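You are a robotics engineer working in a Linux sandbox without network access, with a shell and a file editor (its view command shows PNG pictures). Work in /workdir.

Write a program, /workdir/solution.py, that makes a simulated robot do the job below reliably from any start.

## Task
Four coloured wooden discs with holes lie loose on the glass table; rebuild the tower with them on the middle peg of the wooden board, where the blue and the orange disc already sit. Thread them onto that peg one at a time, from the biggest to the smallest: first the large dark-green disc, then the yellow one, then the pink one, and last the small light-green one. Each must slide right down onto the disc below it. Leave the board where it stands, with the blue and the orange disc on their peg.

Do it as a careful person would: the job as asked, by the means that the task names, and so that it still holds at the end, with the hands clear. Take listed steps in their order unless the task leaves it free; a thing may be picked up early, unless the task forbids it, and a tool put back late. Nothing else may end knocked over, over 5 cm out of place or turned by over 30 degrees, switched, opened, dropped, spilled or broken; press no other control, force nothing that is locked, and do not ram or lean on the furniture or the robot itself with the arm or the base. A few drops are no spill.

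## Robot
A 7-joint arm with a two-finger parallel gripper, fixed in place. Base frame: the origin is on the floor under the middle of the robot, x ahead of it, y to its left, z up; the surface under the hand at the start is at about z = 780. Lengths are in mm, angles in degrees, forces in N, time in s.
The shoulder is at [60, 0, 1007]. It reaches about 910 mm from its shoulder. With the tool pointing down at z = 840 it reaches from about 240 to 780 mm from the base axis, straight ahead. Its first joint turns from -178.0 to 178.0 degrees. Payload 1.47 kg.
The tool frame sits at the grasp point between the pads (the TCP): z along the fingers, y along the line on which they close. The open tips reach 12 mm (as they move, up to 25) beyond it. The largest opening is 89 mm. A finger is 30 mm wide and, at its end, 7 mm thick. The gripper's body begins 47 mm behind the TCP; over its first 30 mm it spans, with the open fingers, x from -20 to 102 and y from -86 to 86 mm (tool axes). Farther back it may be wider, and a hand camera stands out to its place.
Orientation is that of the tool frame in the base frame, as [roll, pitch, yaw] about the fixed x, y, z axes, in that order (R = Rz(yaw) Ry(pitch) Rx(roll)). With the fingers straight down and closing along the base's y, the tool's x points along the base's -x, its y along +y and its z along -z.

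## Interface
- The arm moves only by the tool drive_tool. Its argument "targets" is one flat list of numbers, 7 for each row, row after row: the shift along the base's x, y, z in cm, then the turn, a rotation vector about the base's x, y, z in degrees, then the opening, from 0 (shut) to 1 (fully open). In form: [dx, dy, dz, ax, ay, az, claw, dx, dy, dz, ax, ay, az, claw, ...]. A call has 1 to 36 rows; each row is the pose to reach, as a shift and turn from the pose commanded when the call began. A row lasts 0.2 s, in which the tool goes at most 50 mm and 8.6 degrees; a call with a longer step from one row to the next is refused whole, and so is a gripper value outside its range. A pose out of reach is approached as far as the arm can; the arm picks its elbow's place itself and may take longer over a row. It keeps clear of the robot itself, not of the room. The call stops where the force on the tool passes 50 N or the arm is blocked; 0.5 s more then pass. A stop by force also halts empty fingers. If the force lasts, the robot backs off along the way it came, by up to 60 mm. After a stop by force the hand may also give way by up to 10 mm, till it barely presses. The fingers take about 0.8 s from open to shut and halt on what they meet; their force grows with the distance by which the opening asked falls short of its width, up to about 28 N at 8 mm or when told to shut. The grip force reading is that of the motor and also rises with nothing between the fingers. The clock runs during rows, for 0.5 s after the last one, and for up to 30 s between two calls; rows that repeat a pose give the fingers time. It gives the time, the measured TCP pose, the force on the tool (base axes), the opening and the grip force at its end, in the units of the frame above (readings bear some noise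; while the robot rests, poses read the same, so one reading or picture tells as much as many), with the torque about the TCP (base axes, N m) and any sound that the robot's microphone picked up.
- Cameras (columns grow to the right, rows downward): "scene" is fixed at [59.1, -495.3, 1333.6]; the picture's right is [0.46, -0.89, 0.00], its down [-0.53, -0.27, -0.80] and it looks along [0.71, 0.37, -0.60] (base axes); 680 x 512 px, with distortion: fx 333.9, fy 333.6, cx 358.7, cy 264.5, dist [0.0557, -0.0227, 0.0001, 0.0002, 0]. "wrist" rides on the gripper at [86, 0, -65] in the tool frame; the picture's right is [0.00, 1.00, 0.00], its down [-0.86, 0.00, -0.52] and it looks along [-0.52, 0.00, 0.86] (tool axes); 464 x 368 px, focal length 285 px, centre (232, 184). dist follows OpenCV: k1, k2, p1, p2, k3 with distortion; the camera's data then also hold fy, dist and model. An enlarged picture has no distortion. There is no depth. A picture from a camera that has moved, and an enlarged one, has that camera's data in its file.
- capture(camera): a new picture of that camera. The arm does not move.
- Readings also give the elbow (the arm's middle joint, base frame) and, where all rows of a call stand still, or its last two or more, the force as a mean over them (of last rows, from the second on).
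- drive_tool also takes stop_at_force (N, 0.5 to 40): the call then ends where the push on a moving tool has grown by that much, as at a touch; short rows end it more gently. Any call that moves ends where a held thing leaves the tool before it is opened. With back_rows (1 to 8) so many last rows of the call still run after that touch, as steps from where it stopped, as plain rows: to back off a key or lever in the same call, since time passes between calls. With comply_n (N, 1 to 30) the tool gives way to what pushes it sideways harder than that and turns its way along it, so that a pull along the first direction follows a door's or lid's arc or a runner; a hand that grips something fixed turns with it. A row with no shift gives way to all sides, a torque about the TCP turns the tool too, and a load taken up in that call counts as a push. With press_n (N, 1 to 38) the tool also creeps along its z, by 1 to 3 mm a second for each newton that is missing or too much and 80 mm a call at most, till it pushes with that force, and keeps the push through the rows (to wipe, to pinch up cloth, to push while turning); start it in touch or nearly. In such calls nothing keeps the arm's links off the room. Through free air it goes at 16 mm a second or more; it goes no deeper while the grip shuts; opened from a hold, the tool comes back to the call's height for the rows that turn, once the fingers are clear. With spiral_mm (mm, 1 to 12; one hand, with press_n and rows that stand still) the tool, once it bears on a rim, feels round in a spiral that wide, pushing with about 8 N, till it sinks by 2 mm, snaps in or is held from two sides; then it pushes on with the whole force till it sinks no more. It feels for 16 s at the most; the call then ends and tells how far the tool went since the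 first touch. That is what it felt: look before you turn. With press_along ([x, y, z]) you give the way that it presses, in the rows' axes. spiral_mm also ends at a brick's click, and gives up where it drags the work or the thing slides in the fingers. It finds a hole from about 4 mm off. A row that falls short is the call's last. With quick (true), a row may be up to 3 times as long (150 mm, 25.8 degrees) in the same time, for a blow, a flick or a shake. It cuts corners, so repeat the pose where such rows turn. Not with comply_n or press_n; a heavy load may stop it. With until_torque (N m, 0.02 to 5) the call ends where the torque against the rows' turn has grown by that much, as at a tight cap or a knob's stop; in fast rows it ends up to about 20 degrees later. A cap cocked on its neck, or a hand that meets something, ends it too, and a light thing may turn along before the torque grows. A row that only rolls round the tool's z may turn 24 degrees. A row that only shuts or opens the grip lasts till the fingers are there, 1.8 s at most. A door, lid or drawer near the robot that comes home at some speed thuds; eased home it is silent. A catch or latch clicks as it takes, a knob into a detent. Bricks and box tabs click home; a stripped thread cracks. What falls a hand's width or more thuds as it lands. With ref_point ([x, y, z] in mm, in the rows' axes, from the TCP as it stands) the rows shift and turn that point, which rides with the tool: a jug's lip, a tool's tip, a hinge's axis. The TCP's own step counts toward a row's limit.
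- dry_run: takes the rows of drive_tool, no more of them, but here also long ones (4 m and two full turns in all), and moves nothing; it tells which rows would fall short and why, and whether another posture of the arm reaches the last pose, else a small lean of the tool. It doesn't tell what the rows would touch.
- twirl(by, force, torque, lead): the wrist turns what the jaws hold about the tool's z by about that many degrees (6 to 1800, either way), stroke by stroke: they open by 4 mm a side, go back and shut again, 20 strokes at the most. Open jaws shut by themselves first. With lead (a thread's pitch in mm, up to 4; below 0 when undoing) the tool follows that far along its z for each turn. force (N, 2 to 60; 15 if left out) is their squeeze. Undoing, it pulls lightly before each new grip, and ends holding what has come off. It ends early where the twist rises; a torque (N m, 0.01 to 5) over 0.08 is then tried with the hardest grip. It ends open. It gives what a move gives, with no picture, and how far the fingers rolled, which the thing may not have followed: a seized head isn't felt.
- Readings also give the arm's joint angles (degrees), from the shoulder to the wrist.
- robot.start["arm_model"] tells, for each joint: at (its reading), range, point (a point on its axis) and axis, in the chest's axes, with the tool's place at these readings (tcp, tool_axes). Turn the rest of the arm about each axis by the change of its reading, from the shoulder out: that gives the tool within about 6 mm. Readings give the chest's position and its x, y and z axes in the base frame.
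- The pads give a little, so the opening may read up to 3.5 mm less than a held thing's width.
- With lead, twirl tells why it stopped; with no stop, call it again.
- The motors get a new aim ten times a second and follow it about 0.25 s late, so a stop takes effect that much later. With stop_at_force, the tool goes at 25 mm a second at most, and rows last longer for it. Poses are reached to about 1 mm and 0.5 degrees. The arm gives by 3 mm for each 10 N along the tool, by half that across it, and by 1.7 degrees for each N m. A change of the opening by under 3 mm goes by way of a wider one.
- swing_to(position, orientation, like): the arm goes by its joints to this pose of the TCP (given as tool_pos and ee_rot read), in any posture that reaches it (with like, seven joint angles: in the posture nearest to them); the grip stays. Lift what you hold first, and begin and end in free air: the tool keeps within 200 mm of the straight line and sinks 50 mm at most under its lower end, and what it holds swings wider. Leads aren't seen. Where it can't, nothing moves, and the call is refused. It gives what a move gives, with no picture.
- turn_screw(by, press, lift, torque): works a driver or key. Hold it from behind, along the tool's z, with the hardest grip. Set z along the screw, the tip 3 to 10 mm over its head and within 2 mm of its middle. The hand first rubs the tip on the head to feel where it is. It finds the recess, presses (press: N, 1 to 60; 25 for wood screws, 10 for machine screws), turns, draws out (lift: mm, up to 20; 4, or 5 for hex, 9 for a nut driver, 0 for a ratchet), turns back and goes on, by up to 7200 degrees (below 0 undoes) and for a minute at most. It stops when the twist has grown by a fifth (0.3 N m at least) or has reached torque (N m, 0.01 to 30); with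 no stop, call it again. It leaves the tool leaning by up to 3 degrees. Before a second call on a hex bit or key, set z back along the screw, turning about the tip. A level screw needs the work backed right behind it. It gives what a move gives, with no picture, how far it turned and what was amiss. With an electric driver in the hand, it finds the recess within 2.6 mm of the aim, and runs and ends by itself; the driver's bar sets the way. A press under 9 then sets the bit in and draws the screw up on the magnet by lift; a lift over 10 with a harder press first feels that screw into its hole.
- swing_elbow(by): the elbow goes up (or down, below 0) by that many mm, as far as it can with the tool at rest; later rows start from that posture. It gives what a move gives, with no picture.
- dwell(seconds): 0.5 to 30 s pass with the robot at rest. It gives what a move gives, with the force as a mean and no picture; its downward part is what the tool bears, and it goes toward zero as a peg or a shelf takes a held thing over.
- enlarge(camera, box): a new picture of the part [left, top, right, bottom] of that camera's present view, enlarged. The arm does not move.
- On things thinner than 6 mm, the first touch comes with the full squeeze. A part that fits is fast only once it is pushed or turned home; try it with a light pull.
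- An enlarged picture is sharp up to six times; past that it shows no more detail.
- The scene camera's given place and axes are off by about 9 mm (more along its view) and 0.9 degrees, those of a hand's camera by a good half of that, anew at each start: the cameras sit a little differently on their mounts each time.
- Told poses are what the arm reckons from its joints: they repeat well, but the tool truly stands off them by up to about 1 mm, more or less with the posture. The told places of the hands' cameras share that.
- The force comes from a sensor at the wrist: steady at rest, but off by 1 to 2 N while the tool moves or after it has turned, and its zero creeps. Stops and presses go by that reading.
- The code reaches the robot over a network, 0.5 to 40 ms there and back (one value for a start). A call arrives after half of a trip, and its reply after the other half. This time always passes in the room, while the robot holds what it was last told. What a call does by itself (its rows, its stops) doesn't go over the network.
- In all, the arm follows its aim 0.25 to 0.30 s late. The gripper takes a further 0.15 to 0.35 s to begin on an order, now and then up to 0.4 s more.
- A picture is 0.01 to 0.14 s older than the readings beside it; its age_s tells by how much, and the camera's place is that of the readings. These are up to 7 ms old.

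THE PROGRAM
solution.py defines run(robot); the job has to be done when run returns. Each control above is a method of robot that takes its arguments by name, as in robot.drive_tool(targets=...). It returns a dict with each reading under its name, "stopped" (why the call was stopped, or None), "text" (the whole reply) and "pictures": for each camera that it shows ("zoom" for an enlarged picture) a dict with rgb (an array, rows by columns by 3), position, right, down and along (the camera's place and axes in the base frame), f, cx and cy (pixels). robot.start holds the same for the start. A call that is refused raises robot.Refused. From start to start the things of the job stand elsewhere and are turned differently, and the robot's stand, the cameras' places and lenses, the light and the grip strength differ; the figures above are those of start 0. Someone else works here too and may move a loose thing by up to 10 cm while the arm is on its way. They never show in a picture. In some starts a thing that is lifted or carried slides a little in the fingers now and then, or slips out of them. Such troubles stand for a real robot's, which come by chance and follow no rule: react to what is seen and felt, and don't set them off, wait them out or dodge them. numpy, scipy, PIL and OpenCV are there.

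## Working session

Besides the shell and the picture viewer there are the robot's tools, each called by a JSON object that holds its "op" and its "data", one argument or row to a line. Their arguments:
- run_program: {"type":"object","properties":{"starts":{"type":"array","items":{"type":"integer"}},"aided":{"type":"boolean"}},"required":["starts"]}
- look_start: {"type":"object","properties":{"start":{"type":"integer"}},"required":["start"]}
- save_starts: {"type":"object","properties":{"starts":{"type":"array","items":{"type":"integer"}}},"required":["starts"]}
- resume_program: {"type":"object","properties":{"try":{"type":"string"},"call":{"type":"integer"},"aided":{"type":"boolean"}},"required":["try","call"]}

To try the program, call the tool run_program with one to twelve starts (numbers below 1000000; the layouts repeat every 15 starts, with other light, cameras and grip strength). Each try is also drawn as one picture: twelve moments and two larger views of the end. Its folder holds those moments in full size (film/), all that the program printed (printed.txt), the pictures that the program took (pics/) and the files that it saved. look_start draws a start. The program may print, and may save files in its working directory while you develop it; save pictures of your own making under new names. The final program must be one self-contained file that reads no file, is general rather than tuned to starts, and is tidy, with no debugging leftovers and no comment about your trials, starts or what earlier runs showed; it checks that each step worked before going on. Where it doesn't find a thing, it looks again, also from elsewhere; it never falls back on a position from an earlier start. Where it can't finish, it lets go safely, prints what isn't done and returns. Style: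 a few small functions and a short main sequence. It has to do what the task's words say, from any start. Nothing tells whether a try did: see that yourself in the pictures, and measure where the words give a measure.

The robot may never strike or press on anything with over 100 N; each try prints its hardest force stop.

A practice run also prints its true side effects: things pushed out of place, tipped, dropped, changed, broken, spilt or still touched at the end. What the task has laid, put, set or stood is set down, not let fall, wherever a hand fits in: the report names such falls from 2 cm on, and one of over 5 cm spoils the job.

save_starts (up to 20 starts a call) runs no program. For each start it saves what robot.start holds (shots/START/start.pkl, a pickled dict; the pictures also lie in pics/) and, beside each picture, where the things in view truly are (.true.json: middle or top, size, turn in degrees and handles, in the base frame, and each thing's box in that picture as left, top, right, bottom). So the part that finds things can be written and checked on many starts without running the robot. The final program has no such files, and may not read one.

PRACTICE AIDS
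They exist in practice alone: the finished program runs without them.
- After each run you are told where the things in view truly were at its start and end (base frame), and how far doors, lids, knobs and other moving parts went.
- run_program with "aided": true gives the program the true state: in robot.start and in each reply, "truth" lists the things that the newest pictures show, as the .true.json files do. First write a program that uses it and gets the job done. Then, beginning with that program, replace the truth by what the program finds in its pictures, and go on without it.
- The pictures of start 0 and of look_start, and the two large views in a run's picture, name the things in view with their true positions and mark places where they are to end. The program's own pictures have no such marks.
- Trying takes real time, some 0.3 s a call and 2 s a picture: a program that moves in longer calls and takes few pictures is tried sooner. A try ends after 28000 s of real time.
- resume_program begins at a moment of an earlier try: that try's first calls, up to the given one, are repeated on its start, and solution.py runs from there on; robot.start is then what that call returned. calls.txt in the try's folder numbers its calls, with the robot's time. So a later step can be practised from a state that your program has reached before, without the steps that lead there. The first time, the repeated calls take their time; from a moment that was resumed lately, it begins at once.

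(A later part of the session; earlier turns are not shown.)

View /workdir/m.png

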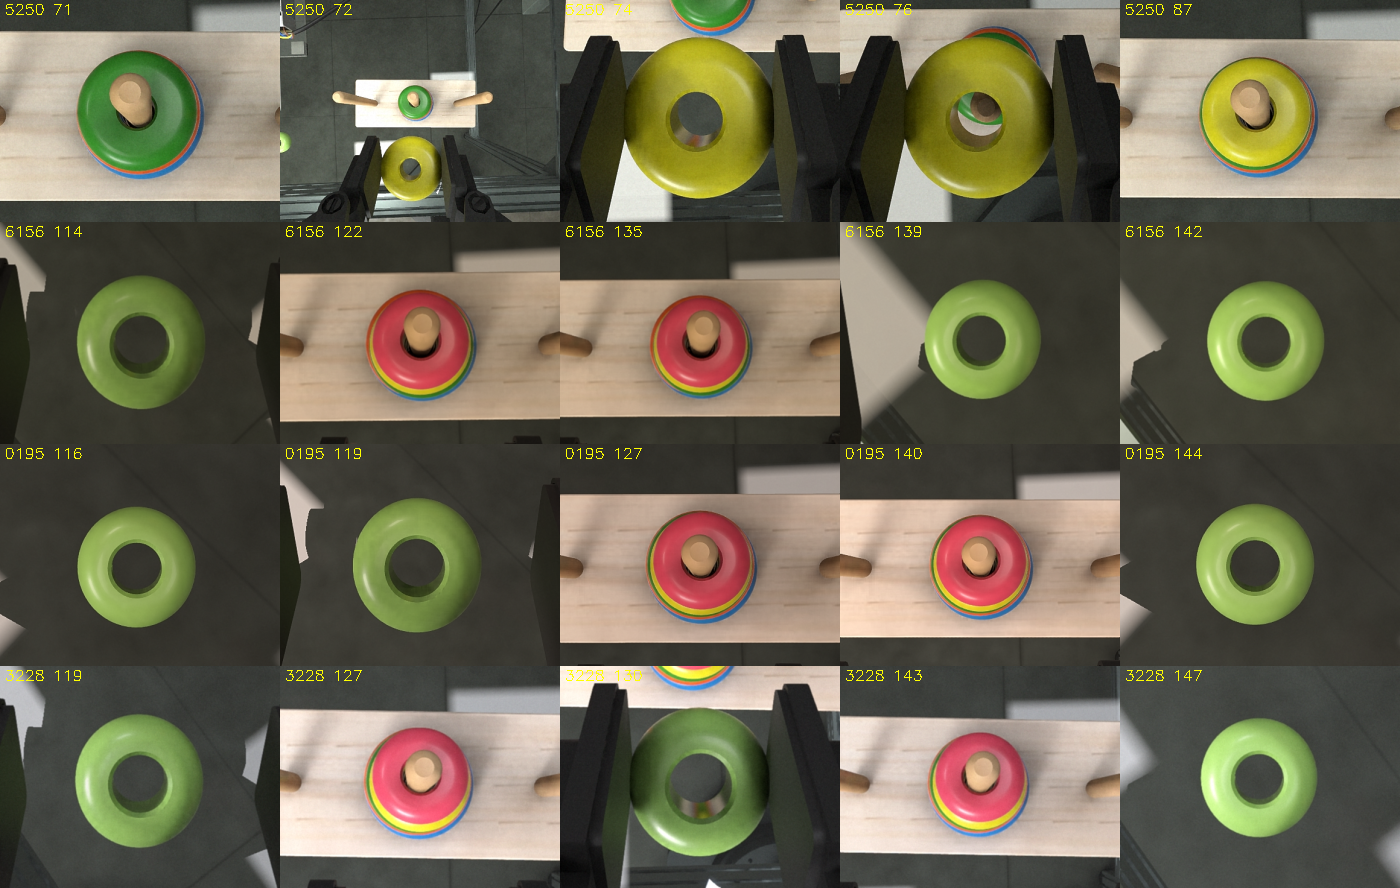

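```bash
cd /workdir && md5sum solution.py && wc -l solution.py && grep -n -i -E 'open\(|truth|pickle|dbg|imwrite|savez|^import|^from' solution.py
```

```text
5ae7c25fdc889b4ed9526f45a897f25a  solution.py
674 solution.py
7:from collections import namedtuple
9:import cv2
10:import numpy as np
11:from scipy.ndimage import map_coordinates
12:from scipy.optimize import least_squares
13:from scipy.spatial.transform import Rotation
```

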